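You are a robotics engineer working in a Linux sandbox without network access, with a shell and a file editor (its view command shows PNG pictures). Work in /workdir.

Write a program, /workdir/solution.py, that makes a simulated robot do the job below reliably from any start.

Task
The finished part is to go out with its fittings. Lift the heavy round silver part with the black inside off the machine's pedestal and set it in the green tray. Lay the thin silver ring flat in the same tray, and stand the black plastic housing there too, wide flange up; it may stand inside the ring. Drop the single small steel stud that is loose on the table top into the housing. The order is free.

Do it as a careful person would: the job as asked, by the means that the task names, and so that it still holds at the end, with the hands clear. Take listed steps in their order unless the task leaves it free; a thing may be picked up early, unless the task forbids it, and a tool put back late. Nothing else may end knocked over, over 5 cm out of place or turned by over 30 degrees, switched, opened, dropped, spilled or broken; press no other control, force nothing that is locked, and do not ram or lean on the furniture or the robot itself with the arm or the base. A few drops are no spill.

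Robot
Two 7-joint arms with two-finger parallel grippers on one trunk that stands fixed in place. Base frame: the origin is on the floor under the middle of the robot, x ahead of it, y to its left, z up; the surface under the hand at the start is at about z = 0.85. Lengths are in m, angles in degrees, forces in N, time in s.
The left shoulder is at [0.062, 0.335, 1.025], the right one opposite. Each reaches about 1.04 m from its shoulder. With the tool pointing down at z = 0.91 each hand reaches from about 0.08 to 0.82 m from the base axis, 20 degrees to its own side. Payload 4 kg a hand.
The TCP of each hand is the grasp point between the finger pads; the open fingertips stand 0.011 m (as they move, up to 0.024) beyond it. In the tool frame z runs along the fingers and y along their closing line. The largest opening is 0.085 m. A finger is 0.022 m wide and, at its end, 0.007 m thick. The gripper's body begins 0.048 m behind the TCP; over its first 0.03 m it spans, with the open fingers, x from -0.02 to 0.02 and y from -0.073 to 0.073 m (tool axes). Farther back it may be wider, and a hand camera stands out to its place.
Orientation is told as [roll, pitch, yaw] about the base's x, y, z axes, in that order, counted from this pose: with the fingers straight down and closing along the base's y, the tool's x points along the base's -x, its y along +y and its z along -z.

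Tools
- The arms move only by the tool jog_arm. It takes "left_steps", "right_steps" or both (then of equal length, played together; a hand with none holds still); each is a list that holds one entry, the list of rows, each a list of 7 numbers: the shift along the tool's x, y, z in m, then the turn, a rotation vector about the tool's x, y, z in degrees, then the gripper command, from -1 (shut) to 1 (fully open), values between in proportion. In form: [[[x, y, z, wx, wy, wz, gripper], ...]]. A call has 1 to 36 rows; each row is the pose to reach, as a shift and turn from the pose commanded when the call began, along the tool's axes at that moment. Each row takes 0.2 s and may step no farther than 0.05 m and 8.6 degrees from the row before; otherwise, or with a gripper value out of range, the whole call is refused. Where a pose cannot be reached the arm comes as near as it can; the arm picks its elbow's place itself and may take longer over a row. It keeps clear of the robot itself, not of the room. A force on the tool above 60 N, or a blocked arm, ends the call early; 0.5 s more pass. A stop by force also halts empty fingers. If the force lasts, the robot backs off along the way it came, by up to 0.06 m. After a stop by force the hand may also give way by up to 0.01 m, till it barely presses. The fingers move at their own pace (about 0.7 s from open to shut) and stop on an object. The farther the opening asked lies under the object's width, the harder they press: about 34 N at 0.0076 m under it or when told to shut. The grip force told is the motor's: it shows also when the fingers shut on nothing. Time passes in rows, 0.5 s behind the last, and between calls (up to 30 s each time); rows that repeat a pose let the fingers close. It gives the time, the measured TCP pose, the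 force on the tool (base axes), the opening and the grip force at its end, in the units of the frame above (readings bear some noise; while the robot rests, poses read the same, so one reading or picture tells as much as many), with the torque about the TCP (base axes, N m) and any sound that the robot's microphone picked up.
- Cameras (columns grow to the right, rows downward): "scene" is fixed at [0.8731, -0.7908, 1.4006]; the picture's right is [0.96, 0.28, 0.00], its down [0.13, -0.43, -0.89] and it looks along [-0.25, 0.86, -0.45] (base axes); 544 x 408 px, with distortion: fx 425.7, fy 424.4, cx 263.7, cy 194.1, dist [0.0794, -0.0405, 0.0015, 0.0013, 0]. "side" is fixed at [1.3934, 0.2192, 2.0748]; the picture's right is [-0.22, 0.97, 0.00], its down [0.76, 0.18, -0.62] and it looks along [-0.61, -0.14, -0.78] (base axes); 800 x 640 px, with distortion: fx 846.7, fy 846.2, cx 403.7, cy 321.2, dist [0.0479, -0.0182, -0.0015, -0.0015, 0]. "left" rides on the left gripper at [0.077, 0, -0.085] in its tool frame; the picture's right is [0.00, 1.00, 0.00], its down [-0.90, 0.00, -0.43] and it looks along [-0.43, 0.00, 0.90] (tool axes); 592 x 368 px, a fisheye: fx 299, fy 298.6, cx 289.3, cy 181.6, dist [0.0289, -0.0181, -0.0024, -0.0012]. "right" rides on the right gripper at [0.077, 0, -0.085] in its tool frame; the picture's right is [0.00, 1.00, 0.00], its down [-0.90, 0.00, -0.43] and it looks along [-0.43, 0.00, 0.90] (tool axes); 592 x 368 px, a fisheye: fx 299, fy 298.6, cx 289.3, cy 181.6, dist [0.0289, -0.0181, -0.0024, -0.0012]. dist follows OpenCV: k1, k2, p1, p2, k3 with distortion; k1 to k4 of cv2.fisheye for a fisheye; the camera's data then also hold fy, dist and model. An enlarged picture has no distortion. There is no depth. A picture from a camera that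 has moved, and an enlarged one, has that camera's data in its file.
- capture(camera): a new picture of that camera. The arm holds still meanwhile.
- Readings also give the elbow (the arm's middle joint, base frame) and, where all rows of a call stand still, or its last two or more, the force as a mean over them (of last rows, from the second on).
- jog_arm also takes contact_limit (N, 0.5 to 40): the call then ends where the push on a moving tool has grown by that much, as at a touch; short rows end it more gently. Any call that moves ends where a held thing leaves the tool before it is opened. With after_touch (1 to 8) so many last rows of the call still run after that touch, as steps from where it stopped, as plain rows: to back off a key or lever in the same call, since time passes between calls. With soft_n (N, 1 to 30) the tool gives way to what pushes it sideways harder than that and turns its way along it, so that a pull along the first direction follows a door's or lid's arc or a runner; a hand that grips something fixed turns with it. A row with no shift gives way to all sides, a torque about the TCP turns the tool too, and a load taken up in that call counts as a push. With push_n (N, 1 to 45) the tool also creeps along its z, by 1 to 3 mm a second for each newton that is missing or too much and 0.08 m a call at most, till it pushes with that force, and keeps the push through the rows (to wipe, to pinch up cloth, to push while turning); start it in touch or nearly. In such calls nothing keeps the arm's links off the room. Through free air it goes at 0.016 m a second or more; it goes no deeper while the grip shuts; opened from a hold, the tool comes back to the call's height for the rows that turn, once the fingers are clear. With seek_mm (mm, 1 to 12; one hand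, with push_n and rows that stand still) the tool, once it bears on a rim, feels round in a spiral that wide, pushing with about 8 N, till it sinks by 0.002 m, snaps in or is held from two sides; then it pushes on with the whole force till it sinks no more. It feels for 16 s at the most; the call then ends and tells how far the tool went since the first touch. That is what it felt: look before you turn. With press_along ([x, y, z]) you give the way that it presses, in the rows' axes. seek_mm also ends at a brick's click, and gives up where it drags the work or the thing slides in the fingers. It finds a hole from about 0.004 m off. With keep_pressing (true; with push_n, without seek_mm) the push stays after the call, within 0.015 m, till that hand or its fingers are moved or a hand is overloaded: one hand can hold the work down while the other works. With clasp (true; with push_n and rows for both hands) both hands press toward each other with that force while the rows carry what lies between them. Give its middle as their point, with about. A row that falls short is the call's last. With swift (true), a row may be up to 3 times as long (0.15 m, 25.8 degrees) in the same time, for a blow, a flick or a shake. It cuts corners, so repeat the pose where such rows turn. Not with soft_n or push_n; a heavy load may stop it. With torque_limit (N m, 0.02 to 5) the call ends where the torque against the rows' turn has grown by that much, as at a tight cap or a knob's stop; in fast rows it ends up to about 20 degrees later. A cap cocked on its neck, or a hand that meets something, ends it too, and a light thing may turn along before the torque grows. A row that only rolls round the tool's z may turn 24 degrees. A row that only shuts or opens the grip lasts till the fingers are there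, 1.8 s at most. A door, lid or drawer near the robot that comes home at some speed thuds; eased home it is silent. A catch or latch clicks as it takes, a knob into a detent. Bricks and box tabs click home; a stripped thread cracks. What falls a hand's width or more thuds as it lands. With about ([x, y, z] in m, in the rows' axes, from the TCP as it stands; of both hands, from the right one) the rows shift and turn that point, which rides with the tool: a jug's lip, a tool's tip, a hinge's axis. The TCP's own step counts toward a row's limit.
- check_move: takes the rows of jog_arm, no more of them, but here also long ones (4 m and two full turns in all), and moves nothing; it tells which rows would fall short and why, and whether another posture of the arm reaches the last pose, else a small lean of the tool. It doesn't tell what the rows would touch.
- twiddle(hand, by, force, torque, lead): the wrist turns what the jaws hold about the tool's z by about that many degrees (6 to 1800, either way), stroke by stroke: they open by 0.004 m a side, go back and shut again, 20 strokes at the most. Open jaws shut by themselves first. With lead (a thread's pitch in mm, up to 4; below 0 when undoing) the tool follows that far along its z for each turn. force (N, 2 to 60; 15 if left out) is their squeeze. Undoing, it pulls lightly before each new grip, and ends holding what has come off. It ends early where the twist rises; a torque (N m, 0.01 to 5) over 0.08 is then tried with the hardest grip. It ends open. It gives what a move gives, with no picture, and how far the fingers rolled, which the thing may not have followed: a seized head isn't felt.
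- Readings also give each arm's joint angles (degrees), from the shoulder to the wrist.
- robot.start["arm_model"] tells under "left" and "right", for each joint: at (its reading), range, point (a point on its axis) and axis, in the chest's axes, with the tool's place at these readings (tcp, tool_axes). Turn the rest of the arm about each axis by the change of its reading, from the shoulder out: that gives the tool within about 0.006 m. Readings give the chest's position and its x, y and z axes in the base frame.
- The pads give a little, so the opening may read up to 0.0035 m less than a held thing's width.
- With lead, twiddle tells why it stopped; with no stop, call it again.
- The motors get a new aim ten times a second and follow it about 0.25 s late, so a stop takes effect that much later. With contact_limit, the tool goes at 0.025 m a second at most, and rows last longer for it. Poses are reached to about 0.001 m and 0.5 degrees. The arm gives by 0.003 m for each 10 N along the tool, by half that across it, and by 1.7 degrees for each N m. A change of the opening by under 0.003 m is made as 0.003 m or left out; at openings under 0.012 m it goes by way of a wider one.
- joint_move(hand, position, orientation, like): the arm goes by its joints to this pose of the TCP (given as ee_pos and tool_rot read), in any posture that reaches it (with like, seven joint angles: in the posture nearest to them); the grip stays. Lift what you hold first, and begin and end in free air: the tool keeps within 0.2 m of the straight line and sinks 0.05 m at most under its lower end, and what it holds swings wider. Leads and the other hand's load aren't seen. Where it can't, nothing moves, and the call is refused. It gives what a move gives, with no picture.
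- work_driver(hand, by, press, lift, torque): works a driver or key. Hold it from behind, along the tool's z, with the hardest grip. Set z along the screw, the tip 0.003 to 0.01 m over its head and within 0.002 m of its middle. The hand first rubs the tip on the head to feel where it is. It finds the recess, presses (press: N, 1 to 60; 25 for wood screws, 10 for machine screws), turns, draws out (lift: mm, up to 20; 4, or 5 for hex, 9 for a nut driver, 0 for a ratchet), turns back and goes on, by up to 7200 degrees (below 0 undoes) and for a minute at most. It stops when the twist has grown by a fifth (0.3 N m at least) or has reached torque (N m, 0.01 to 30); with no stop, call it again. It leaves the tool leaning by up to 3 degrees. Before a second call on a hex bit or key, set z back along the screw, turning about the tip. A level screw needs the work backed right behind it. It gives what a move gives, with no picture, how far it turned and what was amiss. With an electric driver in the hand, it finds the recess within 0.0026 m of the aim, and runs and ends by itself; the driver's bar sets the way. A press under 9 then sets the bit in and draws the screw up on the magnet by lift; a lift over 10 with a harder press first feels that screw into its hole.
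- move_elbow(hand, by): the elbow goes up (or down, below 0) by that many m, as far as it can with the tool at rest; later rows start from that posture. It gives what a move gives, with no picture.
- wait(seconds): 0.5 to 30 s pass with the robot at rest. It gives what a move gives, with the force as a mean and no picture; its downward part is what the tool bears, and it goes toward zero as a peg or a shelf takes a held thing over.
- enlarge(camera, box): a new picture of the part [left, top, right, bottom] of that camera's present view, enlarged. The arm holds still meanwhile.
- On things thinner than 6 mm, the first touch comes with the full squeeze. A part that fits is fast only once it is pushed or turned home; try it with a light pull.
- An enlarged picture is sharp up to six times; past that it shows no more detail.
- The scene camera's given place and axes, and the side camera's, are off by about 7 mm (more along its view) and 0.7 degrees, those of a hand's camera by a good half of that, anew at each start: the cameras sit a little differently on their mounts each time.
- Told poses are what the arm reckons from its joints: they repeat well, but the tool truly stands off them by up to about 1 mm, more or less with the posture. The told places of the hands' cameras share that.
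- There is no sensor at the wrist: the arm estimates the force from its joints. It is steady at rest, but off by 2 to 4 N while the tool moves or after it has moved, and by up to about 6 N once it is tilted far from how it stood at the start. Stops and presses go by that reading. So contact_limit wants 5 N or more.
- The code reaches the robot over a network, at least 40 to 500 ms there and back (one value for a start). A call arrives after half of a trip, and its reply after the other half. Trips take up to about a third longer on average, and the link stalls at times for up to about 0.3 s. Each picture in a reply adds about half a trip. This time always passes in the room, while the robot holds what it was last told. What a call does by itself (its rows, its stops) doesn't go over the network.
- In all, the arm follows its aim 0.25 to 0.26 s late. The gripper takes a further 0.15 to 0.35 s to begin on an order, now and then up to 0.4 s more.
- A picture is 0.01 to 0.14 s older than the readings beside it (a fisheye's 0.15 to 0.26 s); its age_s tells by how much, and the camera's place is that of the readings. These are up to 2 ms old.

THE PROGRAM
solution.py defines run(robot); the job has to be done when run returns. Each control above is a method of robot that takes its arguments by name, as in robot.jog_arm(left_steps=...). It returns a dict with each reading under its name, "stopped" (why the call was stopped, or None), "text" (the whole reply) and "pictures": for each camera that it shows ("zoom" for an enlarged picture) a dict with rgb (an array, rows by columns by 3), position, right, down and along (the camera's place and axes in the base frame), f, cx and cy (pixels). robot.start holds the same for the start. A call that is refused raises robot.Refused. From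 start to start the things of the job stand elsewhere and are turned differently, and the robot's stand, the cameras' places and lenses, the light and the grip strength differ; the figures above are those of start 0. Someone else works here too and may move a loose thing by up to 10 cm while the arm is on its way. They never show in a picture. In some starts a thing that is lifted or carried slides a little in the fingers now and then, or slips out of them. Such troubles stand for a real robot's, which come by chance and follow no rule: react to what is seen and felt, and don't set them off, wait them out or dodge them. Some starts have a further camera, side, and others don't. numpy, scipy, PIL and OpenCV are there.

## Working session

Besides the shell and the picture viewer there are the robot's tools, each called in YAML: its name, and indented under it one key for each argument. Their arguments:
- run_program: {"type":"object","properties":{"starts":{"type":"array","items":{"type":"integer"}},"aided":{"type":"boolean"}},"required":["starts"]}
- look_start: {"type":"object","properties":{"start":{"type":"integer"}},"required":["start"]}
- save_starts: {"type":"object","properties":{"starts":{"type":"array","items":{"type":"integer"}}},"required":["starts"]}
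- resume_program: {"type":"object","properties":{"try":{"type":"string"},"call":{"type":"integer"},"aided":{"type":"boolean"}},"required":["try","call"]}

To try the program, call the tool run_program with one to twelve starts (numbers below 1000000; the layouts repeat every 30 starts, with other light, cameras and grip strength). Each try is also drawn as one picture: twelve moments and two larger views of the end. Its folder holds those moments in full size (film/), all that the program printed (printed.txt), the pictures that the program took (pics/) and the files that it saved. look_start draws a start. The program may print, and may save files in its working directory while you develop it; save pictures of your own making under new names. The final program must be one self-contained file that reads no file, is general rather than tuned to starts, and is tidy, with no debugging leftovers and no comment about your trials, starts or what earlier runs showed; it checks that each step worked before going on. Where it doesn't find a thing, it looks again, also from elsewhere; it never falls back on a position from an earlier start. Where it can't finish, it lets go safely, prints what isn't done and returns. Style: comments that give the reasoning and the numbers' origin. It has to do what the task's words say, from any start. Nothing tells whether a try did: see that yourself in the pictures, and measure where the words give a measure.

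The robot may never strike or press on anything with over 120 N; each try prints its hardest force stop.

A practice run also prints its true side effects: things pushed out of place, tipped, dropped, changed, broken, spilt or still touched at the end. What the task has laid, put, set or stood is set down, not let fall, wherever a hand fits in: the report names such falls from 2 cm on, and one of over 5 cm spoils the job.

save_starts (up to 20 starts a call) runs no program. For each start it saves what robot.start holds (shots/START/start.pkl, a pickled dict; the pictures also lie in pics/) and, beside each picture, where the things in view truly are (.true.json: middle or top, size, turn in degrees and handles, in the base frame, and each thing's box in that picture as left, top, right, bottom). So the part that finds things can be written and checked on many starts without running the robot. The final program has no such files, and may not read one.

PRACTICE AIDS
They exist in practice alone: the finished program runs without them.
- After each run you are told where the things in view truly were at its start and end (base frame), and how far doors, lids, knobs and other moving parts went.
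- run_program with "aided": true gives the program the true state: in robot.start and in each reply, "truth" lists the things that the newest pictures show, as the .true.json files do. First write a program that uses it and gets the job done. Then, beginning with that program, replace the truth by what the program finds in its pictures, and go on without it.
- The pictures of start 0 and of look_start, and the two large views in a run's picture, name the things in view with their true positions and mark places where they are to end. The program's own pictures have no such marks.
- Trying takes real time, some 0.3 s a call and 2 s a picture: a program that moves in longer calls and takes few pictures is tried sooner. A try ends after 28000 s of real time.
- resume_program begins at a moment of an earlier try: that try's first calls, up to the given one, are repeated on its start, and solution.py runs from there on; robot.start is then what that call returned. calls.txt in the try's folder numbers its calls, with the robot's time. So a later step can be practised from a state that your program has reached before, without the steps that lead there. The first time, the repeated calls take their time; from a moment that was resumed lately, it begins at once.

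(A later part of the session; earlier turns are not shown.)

View /workdir/runs/019_start4/film.png

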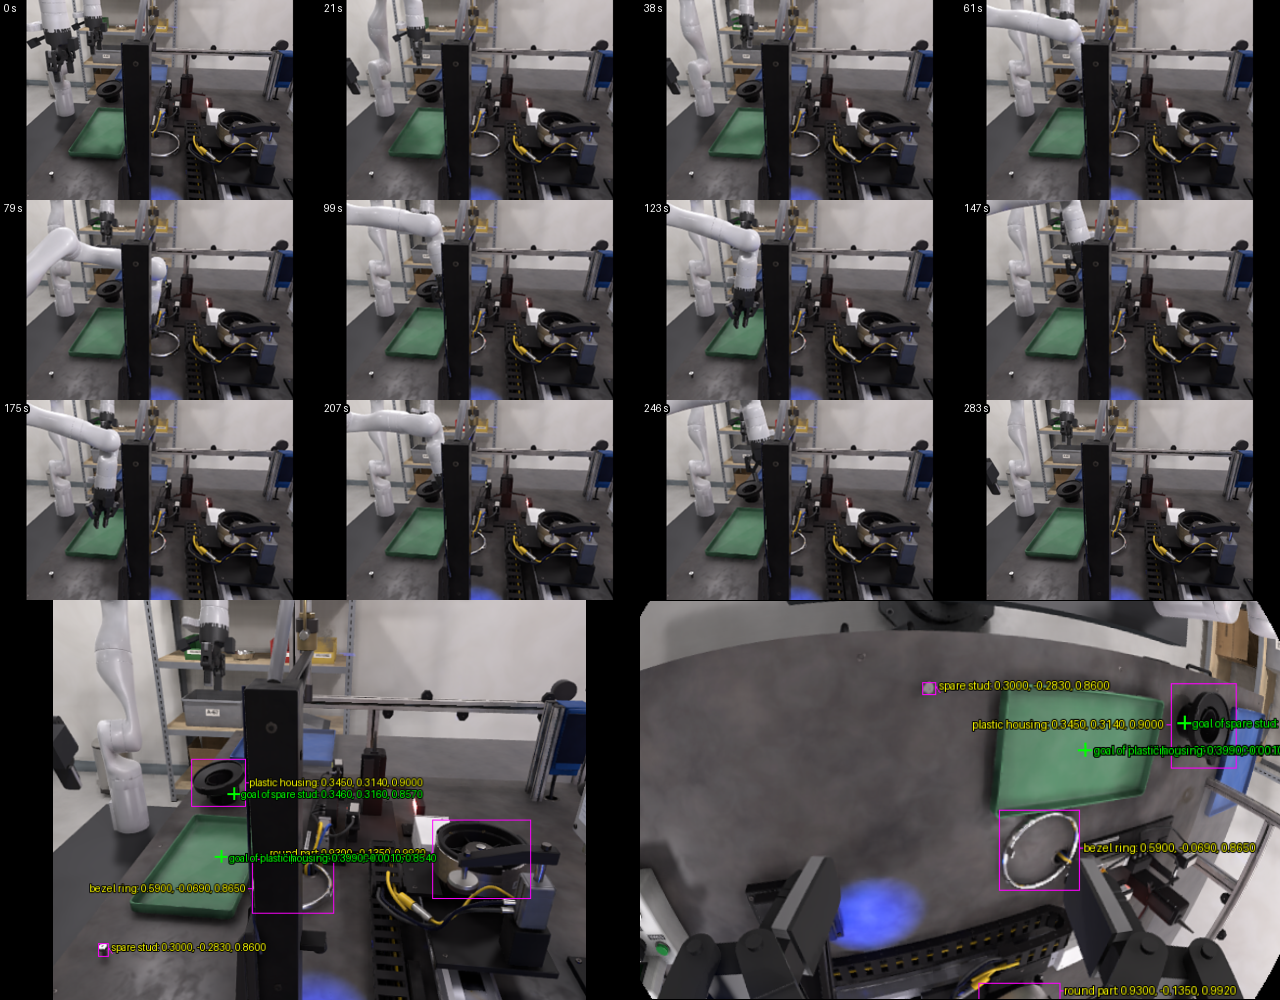

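```bash
cd /workdir && ls && cat src/core.py && cat src/vision.py
```

```text
__pycache__
bench.py
cam.py
cap.py
debug.py
dev.py
e1.py
e10.py
e11.py
e12.py
e13.py
e2.py
e3.py
e4.py
e5.py
e6.py
e7.py
e8.py
e9.py
kin.py
lib0.py
mk.sh
mont.py
pics
runs
shots
solution.py
src
start0
t1.py
t10.py
t2.py
t3.py
t4.py
t5.py
t6.py
t7.py
t8.py
t9.py
truth.py
v
from collections import namedtuple

import cv2
import numpy as np
from scipy.optimize import least_squares
from scipy.spatial.transform import Rotation

UP = np.array([0.0, 0.0, 1.0])
TABLE = 0.85


class Trouble(Exception):
    """A step that cannot be finished."""


# ---------------------------------------------------------------------------------------------------- geometry

def unit(azimuth):
    """Level unit vector(s) at an azimuth in degrees."""
    a = np.radians(azimuth)
    return np.stack([np.cos(a), np.sin(a), np.zeros_like(a)], -1)


def azimuth_of(v):
    return float(np.degrees(np.arctan2(v[1], v[0])))


def wrap(angle, period=360.0):
    return (angle + period / 2) % period - period / 2


def spin(degrees):
    """Rotation matrix of a rotation vector in degrees."""
    return Rotation.from_rotvec(np.radians(degrees)).as_matrix()


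def at(p, z):
    return np.array([p[0], p[1], z], float)


def apart(p, q):
    """Level distance."""
    return float(np.hypot(p[0] - q[0], p[1] - q[1]))


class Pose:
    """A frame; called, it gives base coordinates. A thing's origin is the middle of its foot, a hand's is its TCP."""

    def __init__(self, origin, axes):
        self.origin, self.axes = np.array(origin, float), axes
        self.tilt = float(np.degrees(np.arccos(np.clip(axes[2, 2], -1, 1))))
        self.yaw = azimuth_of(axes[:, 0])

    def __call__(self, local):
        return self.origin + np.asarray(local) @ self.axes.T

    def local(self, points):
        return (points - self.origin) @ self.axes

    def __matmul__(self, inner):
        return Pose(self(inner.origin), self.axes @ inner.axes)

    def inverse(self):
        return Pose(self.local(np.zeros(3)), self.axes.T)

    def nudged(self, change):
        return Pose(self.origin + change[:3], spin(change[3:]) @ self.axes)

    def moved_to(self, origin):
        return Pose(origin, self.axes)

    def raised(self, by):
        return Pose(self.origin + by * UP, self.axes)


def upright(origin, yaw=0.0):
    return Pose(origin, spin(yaw * UP))


# ---------------------------------------------------------------------------------------------------- pictures

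CAMERA_AT = np.array([0.077, 0.0, -0.085])  # hand camera in tool axes
CAMERA_SLANT = 25.5                         # degrees that it looks toward the fingers
CAMERA_AXES = spin([0, -CAMERA_SLANT, 0]) @ spin([0, 0, 90])
FULL_OPENING = 0.085


def fingertip(opening):
    """How far the fingertips stand beyond the TCP. They swing on 57 mm links: 11 mm when open, 24 mm when shut."""
    return np.sqrt(0.0569 ** 2 - (opening / 2 - 0.0054) ** 2) - 0.0321


class View:
    """A hand camera's picture. `mount` corrects the told camera pose: shift (m) and turn (degrees), camera axes."""

    def __init__(self, picture, mount, opening):
        self.picture, self.opening = picture, opening
        self.focal = np.array([picture["f"], picture.get("fy", picture["f"])], float)
        self.middle = np.array([picture["cx"], picture["cy"]], float)
        self.fisheye = picture["dist"] if picture.get("model") == "fisheye" else None
        self.rgb = cv2.GaussianBlur(np.asarray(picture["rgb"], np.float32), (0, 0), 0.8)
        red, green, blue = np.moveaxis(self.rgb, -1, 0)
        # Steps in the logarithm do not depend on the light. Red leaves out the tray's green and the blue lamp.
        self.images = {"light": np.log(0.7 * red + 0.3 * green + 8),
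                       "green": (green - (red + blue) / 2) / (np.median(green) + 8)}
        self.set_mount(mount)

    def set_mount(self, mount):
        told = np.array([self.picture[axis] for axis in ("right", "down", "along")], float)
        self.mount = mount
        self.position = np.array(self.picture["position"], float) + mount[:3] @ told
        self.axes = spin(mount[3:]) @ told

    def local(self, points):
        return (points - self.position) @ self.axes.T

    def project(self, points):
        q = self.local(points)
        if self.fisheye is None:
            scale = 1 / np.maximum(q[..., 2], 1e-3)
        else:
            r = np.maximum(np.hypot(q[..., 0], q[..., 1]), 1e-9)
            angle = np.minimum(np.arctan2(r, q[..., 2]), 1.4)
            scale = angle * np.polyval([*self.fisheye[::-1], 1.0], angle ** 2) / r
        return self.middle + self.focal * q[..., :2] * scale[..., None]

    def behind_gripper(self, points):
        """Whether the line of sight meets a finger (22 mm wide, spreading out behind its tip) or the palm."""
        sight = self.local(points) @ CAMERA_AXES.T
        hidden = np.zeros(sight.shape[:-1], bool)
        for side in (0.015, 0.0, -0.015):
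            share = (side - CAMERA_AT[0]) / np.minimum(sight[..., 0], -1e-6)
            out = np.abs(share * sight[..., 1]) - self.opening / 2
            back = fingertip(self.opening) + 0.005 - CAMERA_AT[2] - share * sight[..., 2]
            hidden |= (share < 1) & (back > 0) & (out < 0.012 + 0.5 * back) & ((out > -0.005) | (back > 0.055))
        return hidden

    def sample(self, image, points):
        """Values of one of `images` at points (rows x columns x 3); NaN where they are not in sight."""
        values = cv2.remap(self.images[image], self.project(points).astype(np.float32), None, cv2.INTER_LINEAR,
                           borderValue=np.nan)
        return np.where(self.behind_gripper(points), np.float32("nan"), values)


# ---------------------------------------------------------------------------------------------------- outlines
# An outline is an array of rows: a point, the way to the lighter (greener) side of the edge, and the edge's tangent.

def circle(radius, count, lighter):
    """`lighter` is 1 for outside, -1 for inside."""
    around = np.arange(count) * 360 / count
    return np.hstack([radius * unit(around), lighter * unit(around), unit(around + 90)])


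def line(start, end, count):
    """The lighter side is on the left of the way from start to end."""
    along = np.subtract(end, start) / np.linalg.norm(np.subtract(end, start))
    return np.hstack([np.linspace(start, end, count), np.tile([*unit(azimuth_of(along) + 90), *along], (count, 1))])


def placed(outlines, shift=(0, 0, 0), turn=0.0, slant=0.0):
    """Outlines turned about z, slanted down toward x, then shifted."""
    vectors = np.vstack(outlines).reshape(-1, 3) @ (spin([0, slant, 0]) @ spin(turn * UP)).T
    return vectors.reshape(-1, 9) + np.r_[shift, np.zeros(6)]


class Shape:
    """How a thing looks. `outline` is searched for on a grid of `cell` at each of `turns`; `details` tell the turn
    of a round thing. An edge counts as seen within `slack`."""

    def __init__(self, name, outline, cell, turns=(0,), details=(), slack=0.001, image="light"):
        self.name, self.cell, self.turns, self.slack, self.image = name, cell, turns, slack, image
        self.outline, self.whole = np.vstack(outline), np.vstack([*outline, *details])
        self.details = self.whole[len(self.outline):]
        self.radius = np.hypot(*self.whole[:, :2].T).max()
        self.middle = self.outline[:, 2].mean() * UP


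# The sizes were measured in calibrated pictures of the things.
TRAY_FLOOR, TRAY_RIM = 0.004, 0.024
TRAY_ROOM = np.array([0.172, 0.092])  # half the inner length and width
TRAY = Shape("green tray", [placed([line([along - 0.02, out, TRAY_RIM], [0.02 - along, out, TRAY_RIM], count)], turn=a + b)
                            for a, along, out, count in ((0, 0.18, 0.1004, 40), (90, 0.1, 0.1804, 20)) for b in (0, 180)],
             cell=0.005, turns=range(0, 180, 4), image="green")

# The ring: the inner edge of its shiny bead, and the sides of its three upright tabs.
RING_TABS = np.array([28.0, 141.0, -128.5])
TAB = [line([0.080, -0.0065, 0.025], [0.0825, -0.0065, 0.030], 4), line([0.0825, 0.0065, 0.030], [0.080, 0.0065, 0.025], 4)]
RING = Shape("ring", [placed([circle(0.0745, 72, 1)], 0.016 * UP)], cell=0.002,
             details=[placed(TAB, turn=tab) for tab in RING_TABS])

# The housing: the bore in its flange, the flange's rim (two edges 3 mm apart, hence the slack) and the lug on it.
# The flange slants by 14.5 degrees down toward x. The tube that it stands on is 7 mm off the bore.
FLANGE, BORE, TUBE = np.array([0.0027, 0, 0.082]), np.array([0, 0, 0.071]), np.array([-0.005, 0.005, 0])
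LUG = [line([0.074, 0.0118, 0], [0.085, 0.0067, 0], 6), line([0.087, 0.004, 0], [0.087, -0.004, 0], 4),
       line([0.085, -0.0067, 0], [0.074, -0.0118, 0], 6)]
HOUSING = Shape("housing", [placed([circle(0.071, 48, 1)], FLANGE, slant=14.5), placed([circle(0.0408, 48, 1)], BORE, slant=14.5)],
                cell=0.0025, turns=range(0, 360, 30), details=[placed(LUG, FLANGE, 136, 14.5)], slack=0.002)

# The part: the bright cap on its hub, the inside of its rim, and six brass inserts, one between each two spokes.
PART = Shape("round part", [placed([circle(0.0075, 36, -1)], 0.0507 * UP), placed([circle(0.065, 36, 1)], 0.06 * UP)],
             cell=0.0015, details=[placed([circle(0.0027, 8, -1)], 0.0626 * unit(a) + 0.048 * UP) for a in range(0, 360, 60)])

# How far a fit may take a pose: shifts in m, turns in degrees.
SHIFTED = np.array([0.02, 0.02, 0, 0, 0, 0])
TURNED = np.array([0.02, 0.02, 0, 0, 0, 10])
TILTED = np.array([0.02, 0.02, 0.02, 10, 10, 0])
MOUNT = np.array([0.003, 0.003, 0.007, 0.4, 0.4, 0.4])  # the stated scatter of a hand camera on its mount

Edges = namedtuple("Edges", "in_sight step offset plane")
EDGE_STEP = 0.05  # a 5 % step within 1.5 mm stands clear of the grain


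def plan_grid(middle, radius, cell):
    steps = np.arange(-radius, radius + cell / 2, cell)
    return middle + np.stack([*np.meshgrid(steps, steps, indexing="ij"), np.zeros((len(steps),) * 2)], -1)


def peaks(score, count):
    """Indices of the highest local maxima."""
    tops = np.argwhere(score >= cv2.dilate(score, np.ones((9, 9), np.uint8)))
    return [tuple(top) for top in tops[np.argsort(-score[tuple(tops.T)])[:count]]]


def search(view, shape, middle, radius, count):
    """Likeliest upright poses about `middle`: those where the picture, redrawn from above at the height of each
    outline point, slopes the way that the outline says."""
    margin = int(shape.radius / shape.cell) + 2
    grid = plan_grid(middle, radius + margin * shape.cell, shape.cell)
    size = len(grid) - 2 * margin
    heights = np.round(shape.outline[:, 2] / 0.004) * 0.004
    slopes = {}
    for height in set(heights):
        slope = np.gradient(cv2.GaussianBlur(view.sample(shape.image, grid + height * UP), (5, 5), 1))
        slopes[height] = np.nan_to_num(slope / (np.hypot(*slope) + 0.04))  # a glare counts no more than a plain edge
    scores = np.zeros((len(shape.turns), size, size), np.float32)
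    for score, turn in zip(scores, shape.turns):
        for row, height in zip(placed([shape.outline], turn=turn).astype(np.float32), heights):
            i, j = np.round(row[:2] / shape.cell).astype(int) + margin
            for slope, share in zip(slopes[height], row[3:5]):
                score += share * slope[i:i + size, j:j + size]
    return [upright(grid[i + margin, j + margin], shape.turns[scores[:, i, j].argmax()]) for i, j in peaks(scores.max(0), count)]


def trace(view, shape, outline, pose, reach):
    """The strongest edge within `reach` of each outline point; `plane` is the normal of the plane of sight through it."""
    points, normals, tangents = pose(outline[:, :3]), outline[:, 3:6] @ pose.axes.T, outline[:, 6:] @ pose.axes.T
    offsets = np.arange(-reach - 0.00075, reach + 0.0008, 0.00025)
    profile = view.sample(shape.image, points[:, None] + offsets[:, None] * normals[:, None])
    rise = profile[:, 6:] - profile[:, :-6]
    in_sight = np.isfinite(rise).all(1)
    if shape is TRAY:  # where its outer wall shows, the green ends at the wall's foot and not at the rim
        in_sight &= ((view.position - points) * normals).sum(1) > 0
    rise = np.where(in_sight[:, None], rise, 0)
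    weight = np.maximum(rise - 0.7 * rise.max(1, keepdims=True), 0) + 1e-9
    offset = weight @ offsets[3:-3] / weight.sum(1)
    plane = np.cross(points + offset[:, None] * normals - view.position, tangents) @ view.axes.T
    return Edges(in_sight, rise.max(1), offset, plane / np.linalg.norm(plane, axis=1, keepdims=True))


def fit(views, shape, outline, start, spread, reaches=(0.006, 0.003, 0.002), calibrate=False):
    """Move a pose, and with `calibrate` the views' mount, till the outline lies on the pictures' edges."""

    def misses(change, edges, scale):
        points = start.nudged(change[:6] * spread)(outline[:, :3])
        for view in views if calibrate else ():
            view.set_mount(change[6:] * MOUNT)
        return np.concatenate([change] + [(view.local(points) * e.plane).sum(1)[e.step > EDGE_STEP] / scale
                                          for view, e in zip(views, edges)])

    change = np.zeros(12 if calibrate else 6)
    for reach in reaches:
        edges = [trace(view, shape, outline, start.nudged(change[:6] * spread), reach) for view in views]
        change = least_squares(misses, change, loss="cauchy", args=(edges, max(reach / 5, shape.slack / 3)), max_nfev=15).x
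        misses(change, edges, 1.0)
    return start.nudged(change[:6] * spread)


def support(views, shape, pose):
    """The share of the outline in sight that lies on an edge, in the worst view. A third is taken to be in sight."""
    shares = []
    for view in views:
        e = trace(view, shape, shape.whole, pose, 0.003)
        shares.append(np.sum((e.step > EDGE_STEP) & (np.abs(e.offset) < shape.slack)) / max(e.in_sight.sum(), len(e.step) / 3))
    return min(shares)


def refine(views, shape, pose, spread):
    """Fit a round thing: first its outline, then the turn at which its details show best, then all together."""
    pose = fit(views, shape, shape.outline, pose, spread)
    turns = np.arange(0, 360, 2.0)
    copies = np.vstack([placed([shape.details], turn=turn) for turn in turns])
    steps = sum(np.clip(trace(view, shape, copies, pose, 0.002).step, 0, 0.3) for view in views)
    pose = Pose(pose.origin, pose.axes @ spin(turns[steps.reshape(len(turns), -1).sum(1).argmax()] * UP))
    return fit(views, shape, shape.whole, pose, np.maximum(spread, [0, 0, 0, 0, 0, 1]), (0.004, 0.002, 0.002))


def light_spots(view, grid):
    """By how much a stud-sized spot is lighter than everything 14 mm about it, on a 1 mm grid. Spots on something
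    much darker than the table, as the machine's bolts are, do not count."""
    light = view.sample("light", grid)
    inner, outer = (cv2.GaussianBlur(light, (size, size), size / 4) for size in (11, 5))
    about = np.array([np.roll(outer, np.round(14 * way[:2]).astype(int), (0, 1)) for way in unit(np.arange(0, 360, 22.5))])
    lighter = inner - np.sort(about, 0)[-2]
    return np.nan_to_num(np.where(about.mean(0) > np.nanmedian(light) - 0.4, lighter, 0), nan=0.0)
```

```bash
cd /workdir && cat src/arm.py && cat debug.py && cat mk.sh && cat dev.py
```

```text
# ---------------------------------------------------------------------------------------------------- arms

TOOL_DOWN = np.diag([-1.0, 1.0, -1.0])  # tool axes at the orientation [0, 0, 0]
WRIST_BACK = 0.3095                     # from the TCP to the wrist's middle
# The machine's nozzle hangs down to z = 1.295 from x = 0.61 on, so a wrist that is high stays nearer than this.
WRIST_AHEAD = 0.47
CLEAR_HEIGHT = 1.0                      # TCP height at which the fingers clear the housing, the tallest loose thing


def tool(roll, lean=0.0, toward=None):
    """Tool axes with the camera on the side `roll` and the fingers leaned from straight down toward `toward`."""
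    toward = roll if toward is None else toward
    return spin(lean * unit(toward - 90)) @ spin((roll - 180) * UP) @ TOOL_DOWN


def wrist_of(hand):
    return hand([0, 0, -WRIST_BACK])


class Arm:
    """One arm, moved by poses in the base frame, with its hand camera."""

    def __init__(self, robot, side):
        self.robot, self.side = robot, side
        self.outward = 1 if side == "left" else -1
        # The last joint turns the camera from the robot's side (180) by way of the inner side to the far one.
        self.rolls = 180 + 90 * self.outward, 180 + 180 * self.outward
        self.mid_roll = 180 + 140 * self.outward
        self.mount = np.zeros(6)
        self.opening = FULL_OPENING
        self.read(robot.start)
        self.aim = self.hand

    def read(self, reply):
        turn = Rotation.from_euler("xyz", reply[self.side + "_tool_rot"], degrees=True)
        self.hand = Pose(reply[self.side + "_ee_pos"], turn.as_matrix() @ TOOL_DOWN)
        self.width = float(reply[self.side + "_grip_width"])

    def lean_and_roll(self, axes):
        """Split an orientation into the fingers' lean (a rotation vector) and the camera's side (an azimuth)."""
        pivot = np.cross(-UP, axes[:, 2])
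        lean = pivot / max(np.linalg.norm(pivot), 1e-9) * np.degrees(np.arccos(np.clip(-axes[2, 2], -1, 1)))
        return lean, self.mid_roll + wrap(azimuth_of(spin(-lean) @ axes[:, 0]) - self.mid_roll)

    def move(self, *waypoints, step=0.04, turn=7.5, touch=None):
        """Go straight from pose to pose, by `step` and `turn` a row. False if stopped or out of reach."""
        poses = []
        for a, b in zip((self.aim, *waypoints), waypoints):
            (lean_a, roll_a), (lean_b, roll_b) = self.lean_and_roll(a.axes), self.lean_and_roll(b.axes)
            angle = np.linalg.norm(lean_b - lean_a) + abs(roll_b - roll_a)
            count = int(np.ceil(max(np.linalg.norm(b.origin - a.origin) / step, angle / turn) - 1e-3))
            poses += [Pose(a.origin + s * (b.origin - a.origin),
                           spin(lean_a + s * (lean_b - lean_a)) @ tool(roll_a + s * (roll_b - roll_a)))
                      for s in np.linspace(0, 1, count + 1)[1:]]
        rows = min(36, int(170 / turn))  # a call stays under half a turn, beyond which a rotation vector flips
        return all(self.play(poses[i:i + rows], touch) for i in range(0, len(poses), rows))

    def play(self, poses, touch=None):
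        grip = float(np.clip(2 * self.opening / FULL_OPENING - 1, -1, 1))
        rows = [[*self.aim.local(pose.origin).tolist(),
                 *Rotation.from_matrix(self.aim.axes.T @ pose.axes).as_rotvec(degrees=True).tolist(), grip] for pose in poses]
        limit = {} if touch is None else {"contact_limit": touch}
        reply = self.robot.jog_arm(**{self.side + "_steps": [rows]}, **limit)
        self.read(reply)
        # After a stop or a row out of reach the robot counts on from where the tool is, not from the row.
        if reply["stopped"] or "out of reach" in reply["text"]:
            self.aim = self.hand
            return not reply["stopped"] and np.linalg.norm(self.hand.origin - poses[-1].origin) < 0.003
        self.aim = poses[-1]
        return True

    def travel(self, goal):
        """Take an empty hand to a pose: out from under the nozzle, up, across, down, and in again."""
        start, end = (hand.nudged([-max(wrist_of(hand)[0] - WRIST_AHEAD, 0), 0, 0, 0, 0, 0]) for hand in (self.aim, goal))
        up, over = (hand.moved_to(at(hand.origin, max(hand.origin[2], CLEAR_HEIGHT))) for hand in (start, end))
        return self.move(start, up, over, end, goal)

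    def lower(self, goal, touch):
        """Feel down to a pose; gives how far above it the hand was stopped."""
        self.move(goal, step=0.004, touch=touch)
        return self.hand.origin[2] - goal.origin[2]

    def jaws(self, opening):
        self.opening = opening
        self.play([self.aim] * 3)

    def swing_elbow(self, by):
        self.read(self.robot.move_elbow(hand=self.side, by=by))

    def stand_by(self):
        """Wait high up on the arm's own side, with the tray in view."""
        self.opening = FULL_OPENING
        self.travel(Pose([0.33, 0.36 * self.outward, 1.17], tool(180, 20, toward=-90 * self.outward)))

    def look(self):
        """A picture once the arm is still: it is 0.2 s older than the pose that it is labelled with."""
        self.read(self.robot.wait(seconds=0.5))
        return View(self.robot.capture(camera=self.side)["pictures"][self.side], self.mount, self.width)

    def look_at(self, point, roll, distance):
        """A picture with the fingers aimed at `point`; they lean as needed to keep the wrist in free room."""
        out = np.clip(point[1] * self.outward, -0.08, 0.42)
        way = at(point, 0) - [np.clip(point[0], 0.25, WRIST_AHEAD), out * self.outward, 0]
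        lean = np.degrees(np.arcsin(min(np.linalg.norm(way) / (distance + WRIST_BACK), 0.5)))
        axes = tool(roll, lean, toward=azimuth_of(way))
        self.opening = FULL_OPENING
        self.travel(Pose(point - distance * axes[:, 2], axes))
        return self.look()

    def zoom(self, view, point, radius):
        """The ball about `point`, enlarged from the present view."""
        reach = view.focal[0] * radius / np.linalg.norm(point - view.position)
        size = np.array(view.rgb.shape[1::-1]) - 1
        middle = np.clip(view.project(point), 20, size - 20)
        box = np.r_[np.maximum(middle - reach, 0), np.minimum(middle + reach, size)]
        reply = self.robot.enlarge(camera=self.side, box=[int(b) for b in box])
        return View(reply["pictures"]["zoom"], self.mount, self.width)




# ---- development hooks
STUD_NAME="stud"
np.set_printoptions(precision=4,suppress=True,linewidth=220)
TRUTH={}; NOW=[0.0]
NAMES={'green tray':'outfeed tray','ring':'bezel ring','housing':'plastic housing','round part':'round part','stud':'spare stud'}
def _t(t): return f"[{t['centre'][0]:.3f},{t['centre'][1]:.3f},{t['centre'][2]:.3f}] t{t.get('tilt')} y{t.get('yaw')}"
def note(tag,name,pose,*more):
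    t=TRUTH.get(NAMES[name])
    print(f"{NOW[0]:6.1f} {tag} {name}:",pose and f"{pose.origin} t{pose.tilt:.1f} y{pose.yaw:.1f}",*[np.round(m,4) for m in more],'| true',t and _t(t))
class Spy:
    def __init__(s,robot): s.robot=robot; s.start=robot.start; s.Refused=robot.Refused; s.n=0; s.take(robot.start)
    def take(s,r):
        NOW[0]=r.get('time_s',NOW[0])
        for t in r.get('truth',[]) or []:
            if 'centre' in t and t['name'] in NAMES.values() and 'size' in t: TRUTH[t['name']]=t
    def __getattr__(s,name):
        def call(**kw):
            r=getattr(s.robot,name)(**kw); s.n+=1; s.take(r)
            if name in ('jog_arm','move_elbow'):
                side=kw.get('hand') or ('left' if 'left_steps' in kw else 'right')
                shut=name=='jog_arm' and kw[side+'_steps'][0][0][6]<-0.9
                oor='out of reach' in r['text']
                if shut or r['stopped'] or oor or name=='move_elbow' or 'sound' in r['text'].lower():
                    extra=[l for l in r['text'].split('\n') if 'sound' in l.lower() or 'out of reach' in l]
                    print(f"{NOW[0]:6.1f}   #{s.n} {side[0]} {np.array(r[side+'_ee_pos'])} {r[side+'_tool_rot']} w{r[side+'_grip_width']} g{r[side+'_grip_force']} F{r[side+'_force']}",(r['stopped'] or '')[:90],[e[:150] for e in extra] or '', r[side+'_joint angles'] if oor or name=='move_elbow' else '')
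            return r
        return call
_run=run
def run(robot): _run(Spy(robot))
#!/bin/bash
cat src/core.py src/vision.py src/arm.py src/job.py "$@" > solution.py; python3 -m py_compile solution.py
import json,glob,re,pickle
import numpy as np, cv2
from PIL import Image
def loadpic(path):
    c=json.load(open(path.replace('.png','.json')))
    c={k:(np.array(v,float) if isinstance(v,list) else v) for k,v in c.items()}
    c['rgb']=np.array(Image.open(path).convert('RGB')); return c
def draw(view,pts,out=None,scale=2,img=None,col=(255,0,0)):
    if img is None: img=cv2.resize(np.clip(view.rgb,0,255).astype(np.uint8),None,fx=scale,fy=scale,interpolation=cv2.INTER_CUBIC)
    for u in view.project(np.reshape(pts,(-1,3))):
        if np.all(np.abs(u)<5000): cv2.circle(img,(int(round(((u[0]+.5)*scale-.5)*16)),int(round(((u[1]+.5)*scale-.5)*16))),16,col,-1,cv2.LINE_AA,4)
    if out: Image.fromarray(img).save(out)
    return img
def survey(s):
    f=glob.glob(f'/workdir/runs/*_start{s}/survey.pkl')[-1]; return pickle.load(open(f,'rb'))
def sheet(ims,cols,cw,out,labels=None):
    ims=[np.clip(i,0,255).astype(np.uint8) for i in ims]
    ims=[cv2.resize(i,(cw,int(i.shape[0]*cw/i.shape[1])),interpolation=cv2.INTER_AREA) for i in ims]
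    if labels:
        for i,l in zip(ims,labels): cv2.putText(i,str(l),(3,13),0,0.45,(255,255,0))
    rows=[ims[k:k+cols] for k in range(0,len(ims),cols)]
    W=np.zeros((sum(max(i.shape[0] for i in r) for r in rows),cols*cw,3),np.uint8); y=0
    for r in rows:
        for k,i in enumerate(r): W[y:y+i.shape[0],k*cw:(k+1)*cw]=i
        y+=max(i.shape[0] for i in r)
    Image.fromarray(W).save(out)
```

```bash
cd /workdir && cat src/job.py
```

```text
# ---------------------------------------------------------------------------------------------------- the job

ATTEMPTS = 5
FAR, NEAR = 0.27, 0.16  # from the TCP to what is looked at
# The tray is 0.344 long inside; ring (0.168) and part (0.15) share it with the housing standing in the ring.
RING_RADIUS, PART_RADIUS = 0.084, 0.075
RING_PLACE = np.array([0.082, 0, TRAY_FLOOR])
PEDESTAL = 0.962
HUB = 0.04 * UP         # where the fingers hold the part's hub


def best_sighting(view, shape, middle, radius, spread):
    """The thing's pose in one picture, or None."""
    poses = [refine([view], shape, pose, spread) for pose in search(view, shape, middle, radius, 3)]
    pose = max(poses, key=lambda pose: support([view], shape, pose))
    note("sighting", shape.name, pose, [round(support([view], shape, p), 2) for p in poses])
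    return pose if support([view], shape, pose) > 0.45 else None


def tray_in(view, middle):
    """The tray's pose in one picture, with its x toward the robot's left, or None."""
    tray = fit([view], TRAY, TRAY.whole, search(view, TRAY, at(middle, TABLE), 0.22, 1)[0], TURNED, (0.012, 0.006, 0.003))
    return upright(tray.origin, tray.yaw % 180) if support([view], TRAY, tray) > 0.3 else None


def unmoved(view, shape, pose):
    seen = fit([view], shape, shape.whole, pose, SHIFTED)
    note("unmoved", shape.name, seen, round(support([view], shape, seen), 2), round(apart(seen.origin, pose.origin), 4))
    return apart(seen.origin, pose.origin) < 0.005 and support([view], shape, seen) > 0.4


class Job:
    def __init__(self, robot):
        self.right, self.left = Arm(robot, "right"), Arm(robot, "left")
        self.tray = None
        self.poses = {}

    def other(self, arm):
        return self.left if arm is self.right else self.right

    # ------------------------------------------------------------------------------------------------ the tray

    def calibrate(self, arm):
        """Find the tray and how the hand's camera sits, from three views at different turns and heights."""
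        self.other(arm).stand_by()
        for spot in ([0.36, 0], [0.36, 0.12 * arm.outward], [0.44, -0.08 * arm.outward]):
            views = [arm.look_at(at(spot, TABLE + TRAY_RIM), 180, FAR)]
            tray = tray_in(views[0], spot)
            if tray is None:
                continue
            views.append(arm.look_at(tray([-0.12, 0, TRAY_RIM]), arm.rolls[0], 0.09))
            views.append(arm.look_at(tray([0, -0.02, TRAY_RIM]), arm.rolls[1], FAR))
            tray = fit(views, TRAY, TRAY.whole, tray, TURNED, (0.016, 0.008, 0.004, 0.002, 0.002), calibrate=True)
            note("calibrated", TRAY.name, tray, views[0].mount, support(views, TRAY, tray))
            if support(views, TRAY, tray) > 0.75:
                arm.mount, self.tray = views[0].mount, tray
                return
        raise Trouble("the green tray was not found")

    def watch_tray(self, arm):
        """Follow the tray if it has been moved. The view is from afar, so small differences are left alone."""
        tray = tray_in(arm.look(), self.tray.origin)
        note("watch", TRAY.name, tray)
        if tray and max(apart(tray([x, 0, 0]), self.tray([x, 0, 0])) for x in (-0.1, 0.1)) > 0.005:
            self.tray = tray

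    def wall_distance(self, points):
        """Level distance from the middle of the tray's 8 mm wall; below zero inside."""
        beyond = np.abs(self.tray.local(points)[..., :2]) - (TRAY_ROOM + 0.004)
        return np.linalg.norm(np.maximum(beyond, 0), axis=-1) + np.minimum(beyond.max(-1), 0)

    def floor_under(self, point):
        return TABLE + TRAY_FLOOR * (self.wall_distance(point) < 0)

    def squeeze(self, hand, opening):
        """By how much the fingertips come nearer than 4 mm to the tray's wall."""
        corners = [[x, side * (opening / 2 + y), fingertip(opening)] for x in (-0.011, 0.011) for y in (0, 0.008) for side in (-1, 1)]
        return max(0.008 - np.abs(self.wall_distance(hand(corners))).min(), 0)

    def in_tray(self, pose, radius):
        return pose.tilt == 0 and self.wall_distance(pose.origin) < -radius

    # ------------------------------------------------------------------------------------------------ finding

    def measure(self, arm, shape, pose):
        """A thing's pose from two enlarged views a quarter turn apart, or None. Nearly level counts as level."""
        middle = pose(shape.middle)
        views = [arm.zoom(arm.look_at(middle, roll, NEAR), middle, 0.11) for roll in arm.rolls]
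        pose = refine(views, shape, refine(views, shape, pose, TILTED), TILTED)
        floor = self.floor_under(pose.origin)
        note("measured", shape.name, pose, support(views, shape, pose))
        if support(views, shape, pose) < 0.55:
            return None
        if pose.tilt < 4 and pose.origin[2] < floor + 0.007:
            return fit(views, shape, shape.whole, upright(at(pose(shape.middle), floor), pose.yaw), SHIFTED)
        return pose

    def find(self, arm, shape, spots):
        """Look where the thing was last, then about the spots, each from two sides."""
        last = [self.poses[shape].origin] if shape in self.poses else []
        for spot in last + spots:
            for roll in arm.rolls[::-1]:
                view = arm.look_at(at(spot, TABLE) + shape.middle, roll, FAR)
                pose = best_sighting(view, shape, at(spot, TABLE), 0.22, TILTED)
                pose = pose and self.measure(arm, shape, pose)
                if pose:
                    self.poses[shape] = pose
                    return pose
        raise Trouble(f"the {shape.name} was not found")

    # ------------------------------------------------------------------------------------------------ handling

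    def grasp(self, arm, hand, opening, hover, widths, still_there):
        """Come down to the pose `hand` and shut. False, with the fingers open and clear, if the thing is not held."""
        arm.opening = opening
        if not (arm.travel(hand.raised(hover)) and still_there(arm.look())):
            return False
        if arm.lower(hand, touch=7) < 0.005:
            arm.jaws(0)
            if widths[0] < arm.width < widths[1]:
                return True
            arm.jaws(opening)
        arm.move(hand.raised(hover), step=0.01)
        return False

    def carry(self, arm, *hands):
        """Move gently with a thing in the fingers. False if it is gone."""
        held = arm.width
        return arm.move(*hands, step=0.015, turn=4) and arm.width > held / 2

    def let_go(self, arm, opening, rise):
        arm.jaws(opening)
        arm.move(arm.aim.raised(rise), step=0.01)

    # ------------------------------------------------------------------------------------------------ ring

    def ring_grip(self, side):
        """Across the wall, right down to its foot and leaning out like the domed wall: so the ring hangs level."""
        axes = tool(side - 90, 11, toward=side)
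        return Pose(0.079 * unit(side) + 0.003 * UP - fingertip(0.025) * axes[:, 2], axes)

    def lay_ring(self):
        arm = self.right
        self.left.stand_by()
        for _ in range(ATTEMPTS):
            ring = self.find(arm, RING, [[0.58, -0.18], [0.42, -0.33], self.tray.origin])
            self.watch_tray(self.left)
            if self.in_tray(ring, RING_RADIUS - 0.002) and self.tray.local(ring.origin)[0] > RING_PLACE[0] - 0.007:
                return

            # The side toward the robot keeps the hand off the machine; tabs and the tray's wall are in the way.
            def cost(way):
                on_tab = np.abs(wrap(way - ring.yaw - RING_TABS)).min() < 20
                return abs(way - 195) + 1000 * on_tab + 2e4 * self.squeeze(ring @ self.ring_grip(way - ring.yaw), 0.025)

            side = min(range(100, 276, 3), key=cost) - ring.yaw
            grip = self.ring_grip(side)
            if not self.grasp(arm, ring @ grip, 0.025, 0.036, (0.004, 0.013), lambda view: unmoved(view, RING, ring)):
                continue

            # In the tray the outer finger has room only toward the middle.
            def goal():
                return upright(self.tray(RING_PLACE), min(self.tray.yaw + 160, 270) - side)

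            height = TABLE + TRAY_RIM + 0.012
            lifted = upright(at(ring.origin, height), ring.yaw)
            beside = goal().moved_to([goal().origin[0], min(ring.origin[1], goal().origin[1]), height])
            held = self.carry(arm, lifted @ grip) and self.carry(arm, beside @ grip, goal().raised(0.032) @ grip)
            if held:
                self.watch_tray(self.left)
                held = self.carry(arm, goal().raised(0.032) @ grip)
            if held:
                arm.lower(goal() @ grip, touch=8)
            self.poses[RING] = arm.hand @ grip.inverse()
            self.let_go(arm, 0.025, 0.036)
        raise Trouble("the ring does not lie in the tray")

    # ------------------------------------------------------------------------------------------------ housing

    def stand_housing(self):
        arm = self.left
        self.right.stand_by()
        for _ in range(ATTEMPTS):
            housing = self.find(arm, HOUSING, [[0.40, 0.32], self.tray.origin, [0.35, 0.48]])
            self.watch_tray(self.right)
            if self.in_tray(housing, 0.04) and self.tray.local(housing.origin)[0] > RING_PLACE[0] - 0.008:
                return
            # One finger in the bore, one outside the rim, where the flange runs level across them.
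            roll = 180 + housing.yaw % 180
            grip = Pose([0, -0.053, 0.065], tool(roll - housing.yaw))
            if not self.grasp(arm, housing @ grip, 0.06, 0.075, (0.025, 0.05), lambda view: unmoved(view, HOUSING, housing)):
                continue
            # Its lug would stand in the part's way, so it is turned off the tray's middle.
            turn = min((t for t in np.arange(180, 360, 5) - roll if abs(wrap(housing.yaw + 136 + t - self.tray.yaw)) < 115), key=abs)

            def goal():
                return upright(self.tray(RING_PLACE + [0.005, 0, 0]), housing.yaw + turn)

            lifted = upright(at(housing.origin, TABLE + 0.046), housing.yaw)
            held = self.carry(arm, lifted @ grip) and self.carry(arm, goal().raised(0.042) @ grip)
            if held:
                self.watch_tray(self.right)
                held = self.carry(arm, goal().raised(0.042) @ grip)
            if held:
                arm.lower(goal() @ grip, touch=8)
            self.poses[HOUSING] = arm.hand @ grip.inverse()
            self.let_go(arm, 0.06, 0.075)
        raise Trouble("the housing does not stand in the tray")

    # ------------------------------------------------------------------------------------------------ stud

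    def find_stud(self, spots):
        """The stud's head: a light spot that two close views agree on, and that stands off the surface."""
        arm = self.right
        for spot in spots:
            for roll in arm.rolls:
                grid = plan_grid(at(spot, TABLE + 0.012), 0.25, 0.001)
                score = light_spots(arm.look_at(at(spot, TABLE), roll, FAR), grid)
                score[np.abs(self.wall_distance(grid)) < 0.008] = 0
                score[np.linalg.norm(self.tray.local(grid)[..., :2] - RING_PLACE[:2], axis=-1) < 0.11] = 0
                for peak in peaks(score, 2):
                    note("spot", STUD_NAME, upright(grid[peak]), score[peak])
                    head = self.measure_stud(grid[peak]) if score[peak] > 0.15 else None
                    if head is not None:
                        return head
        raise Trouble("the stud was not found")

    def measure_stud(self, guess):
        arm, floor = self.right, self.floor_under(guess)
        views = [arm.zoom(arm.look_at(guess, roll, 0.13), guess, 0.05) for roll in arm.rolls]
        found = []
        for height in np.arange(-0.004, 0.03, 0.002):
            grid = plan_grid(at(guess, floor + height), 0.04, 0.001)
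            score = np.sqrt(np.prod([np.maximum(light_spots(view, grid), 0) for view in views], 0))
            found += [(score[peak], grid[peak]) for peak in peaks(score, 1)]
        score, head = max(found, key=lambda f: f[0])
        note("stud", STUD_NAME, upright(head), score)
        return head if score > 0.15 and 0.003 < head[2] - floor < 0.025 else None

    def drop_stud(self):
        arm = self.right
        self.left.stand_by()
        spots = [[0.42, -0.28], [0.42, -0.48], [0.52, -0.12], self.tray([-0.09, 0, 0])]
        for _ in range(ATTEMPTS):
            head = self.find_stud(spots)
            hands = [Pose(at(head, self.floor_under(head) + 0.0265), tool(roll)) for roll in (90, 0, 45, 135)]
            hand = min(hands, key=lambda hand: self.squeeze(hand, 0.035))

            def still_there(view):
                return light_spots(view, plan_grid(head, 0.025, 0.001))[21:30, 21:30].max() > 0.1

            if not self.grasp(arm, hand, 0.035, 0.036, (0.004, 0.024), still_there):
                continue
            # It is carried low as far as it can be, so that it would not bounce away if it slipped.
            housing = self.poses[HOUSING]
            beside = hand.moved_to(at(housing.origin - 0.17 * self.tray.axes[:, 0], TABLE + 0.06))
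            above = hand.moved_to(at(housing(TUBE / 2), CLEAR_HEIGHT))
            if self.carry(arm, hand.moved_to(at(head, TABLE + 0.06)), beside, beside.moved_to(at(beside.origin, CLEAR_HEIGHT)), above):
                unmoved(arm.look(), HOUSING, housing)
                inside = above.moved_to(at(above.origin, housing(BORE)[2] - 0.004))
                dropped = arm.lower(inside, touch=7) < 0.015 and arm.width > 0.004
                if dropped:
                    arm.jaws(0.028)
                arm.move(above, step=0.01)
                if dropped:
                    return
            spots = [arm.hand.origin] + spots
        raise Trouble("the stud is not in the housing")

    # ------------------------------------------------------------------------------------------------ part

    def look_at_pedestal(self, part):
        """The part's pose from close by."""
        arm = self.right
        arm.move(Pose(at(part.origin - [0.11, 0, 0], 1.08), tool(-5, 47)))
        view = arm.look()
        part = best_sighting(view, PART, part.origin, 0.06, SHIFTED)
        return part and refine([arm.zoom(view, part(PART.middle), 0.1)], PART, part, SHIFTED)

    def fetch_part(self):
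        arm = self.right
        arm.opening = FULL_OPENING
        arm.travel(Pose([0.45, -0.12, 1.12], tool(0, 10)))
        arm.move(Pose([0.72, -0.12, 1.10], tool(0, 65)))
        part = best_sighting(arm.look(), PART, np.array([0.95, -0.13, PEDESTAL]), 0.15, SHIFTED)
        part = self.look_at_pedestal(part)
        note("pedestal", PART.name, part)
        pedestal = part.origin
        arm.jaws(0.069)
        arm.swing_elbow(-0.17)
        if part.origin[0] > 0.955:
            axes = tool(-12, 52)
            hand = Pose(at(part.origin + 0.0645 * unit(-102) - 0.006 * unit(-12), 1.0), axes)
            arm.jaws(0.03)
            arm.move(hand.raised(0.045), step=0.02)
            arm.lower(hand, touch=8)
            arm.jaws(0)
            arm.move(arm.aim.nudged([-0.048, 0, 0, 0, 0, 0]), step=0.004, touch=30)
            self.let_go(arm, 0.03, 0.045)
            arm.opening = 0.069
            part = self.look_at_pedestal(part.nudged([-0.048, 0, 0, 0, 0, 0]))
            note("pedestal", PART.name, part)
        way = azimuth_of(part.origin - [0.0625, -0.335, 0]) - 18
        hand = Pose(at(part.origin - 0.0064 * unit(way), 1.0), tool(way, 47))
        arm.move(hand.raised(0.045), step=0.02)
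        arm.lower(hand, touch=8)
        arm.jaws(0)
        grip = part.inverse() @ arm.hand
        start = arm.hand.origin[2]
        arm.move(arm.aim.raised(0.01), step=0.004)
        while arm.aim.origin[0] > 0.75:
            arm.move(arm.aim.moved_to(at(arm.aim.origin - [0.02, 0.002, 0], min(arm.hand.origin[2] + 0.012, start + 0.03))), step=0.006)
        high = Pose(at(pedestal - [0.30, 0.02, 0], start + 0.03), tool(30, 47))
        self.carry(arm, high)
        arm.swing_elbow(0.25)
        grip = self.part_in_hand(grip)
        self.carry(arm, high.raised(TABLE + 0.046 - (high @ grip.inverse()).origin[2]))
        return grip

    def part_in_hand(self, grip):
        arm = self.right
        view = arm.look()
        expected = arm.hand @ grip.inverse()
        views = [arm.zoom(view, expected(PART.middle), 0.09)]
        part = refine(views, PART, refine(views, PART, expected, TILTED), TILTED)
        note("in hand", PART.name, part, support(views, PART, part))
        return part.inverse() @ arm.hand

    def set_part(self):
        arm = self.right
        grip = self.fetch_part()
        place = self.tray([-0.089, 0, TRAY_FLOOR])
        way = np.degrees(np.arccos((place[0] - 0.42) / 0.226))
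        axes = tool(way, 47)

        def hand_for(spot):
            hub = (Pose([0, 0, 0], axes) @ grip.inverse())(HUB)
            return Pose(spot + HUB - hub, axes)

        self.carry(arm, hand_for(self.tray([-0.105, 0, 0.046])))
        self.watch_tray(self.left)
        grip = self.part_in_hand(grip)
        self.carry(arm, hand_for(place + 0.042 * UP))
        arm.lower(hand_for(place), touch=22)
        self.let_go(arm, 0.072, 0.06)
        self.poses[PART] = upright(place)
        self.find(arm, PART, [])


def run(robot):
    job = Job(robot)
    try:
        job.calibrate(job.left)
        job.calibrate(job.right)
        job.lay_ring()
        job.stand_housing()
        job.drop_stud()
        job.set_part()
    except Trouble as trouble:
        print("Not done:", trouble)
    job.right.stand_by()
```

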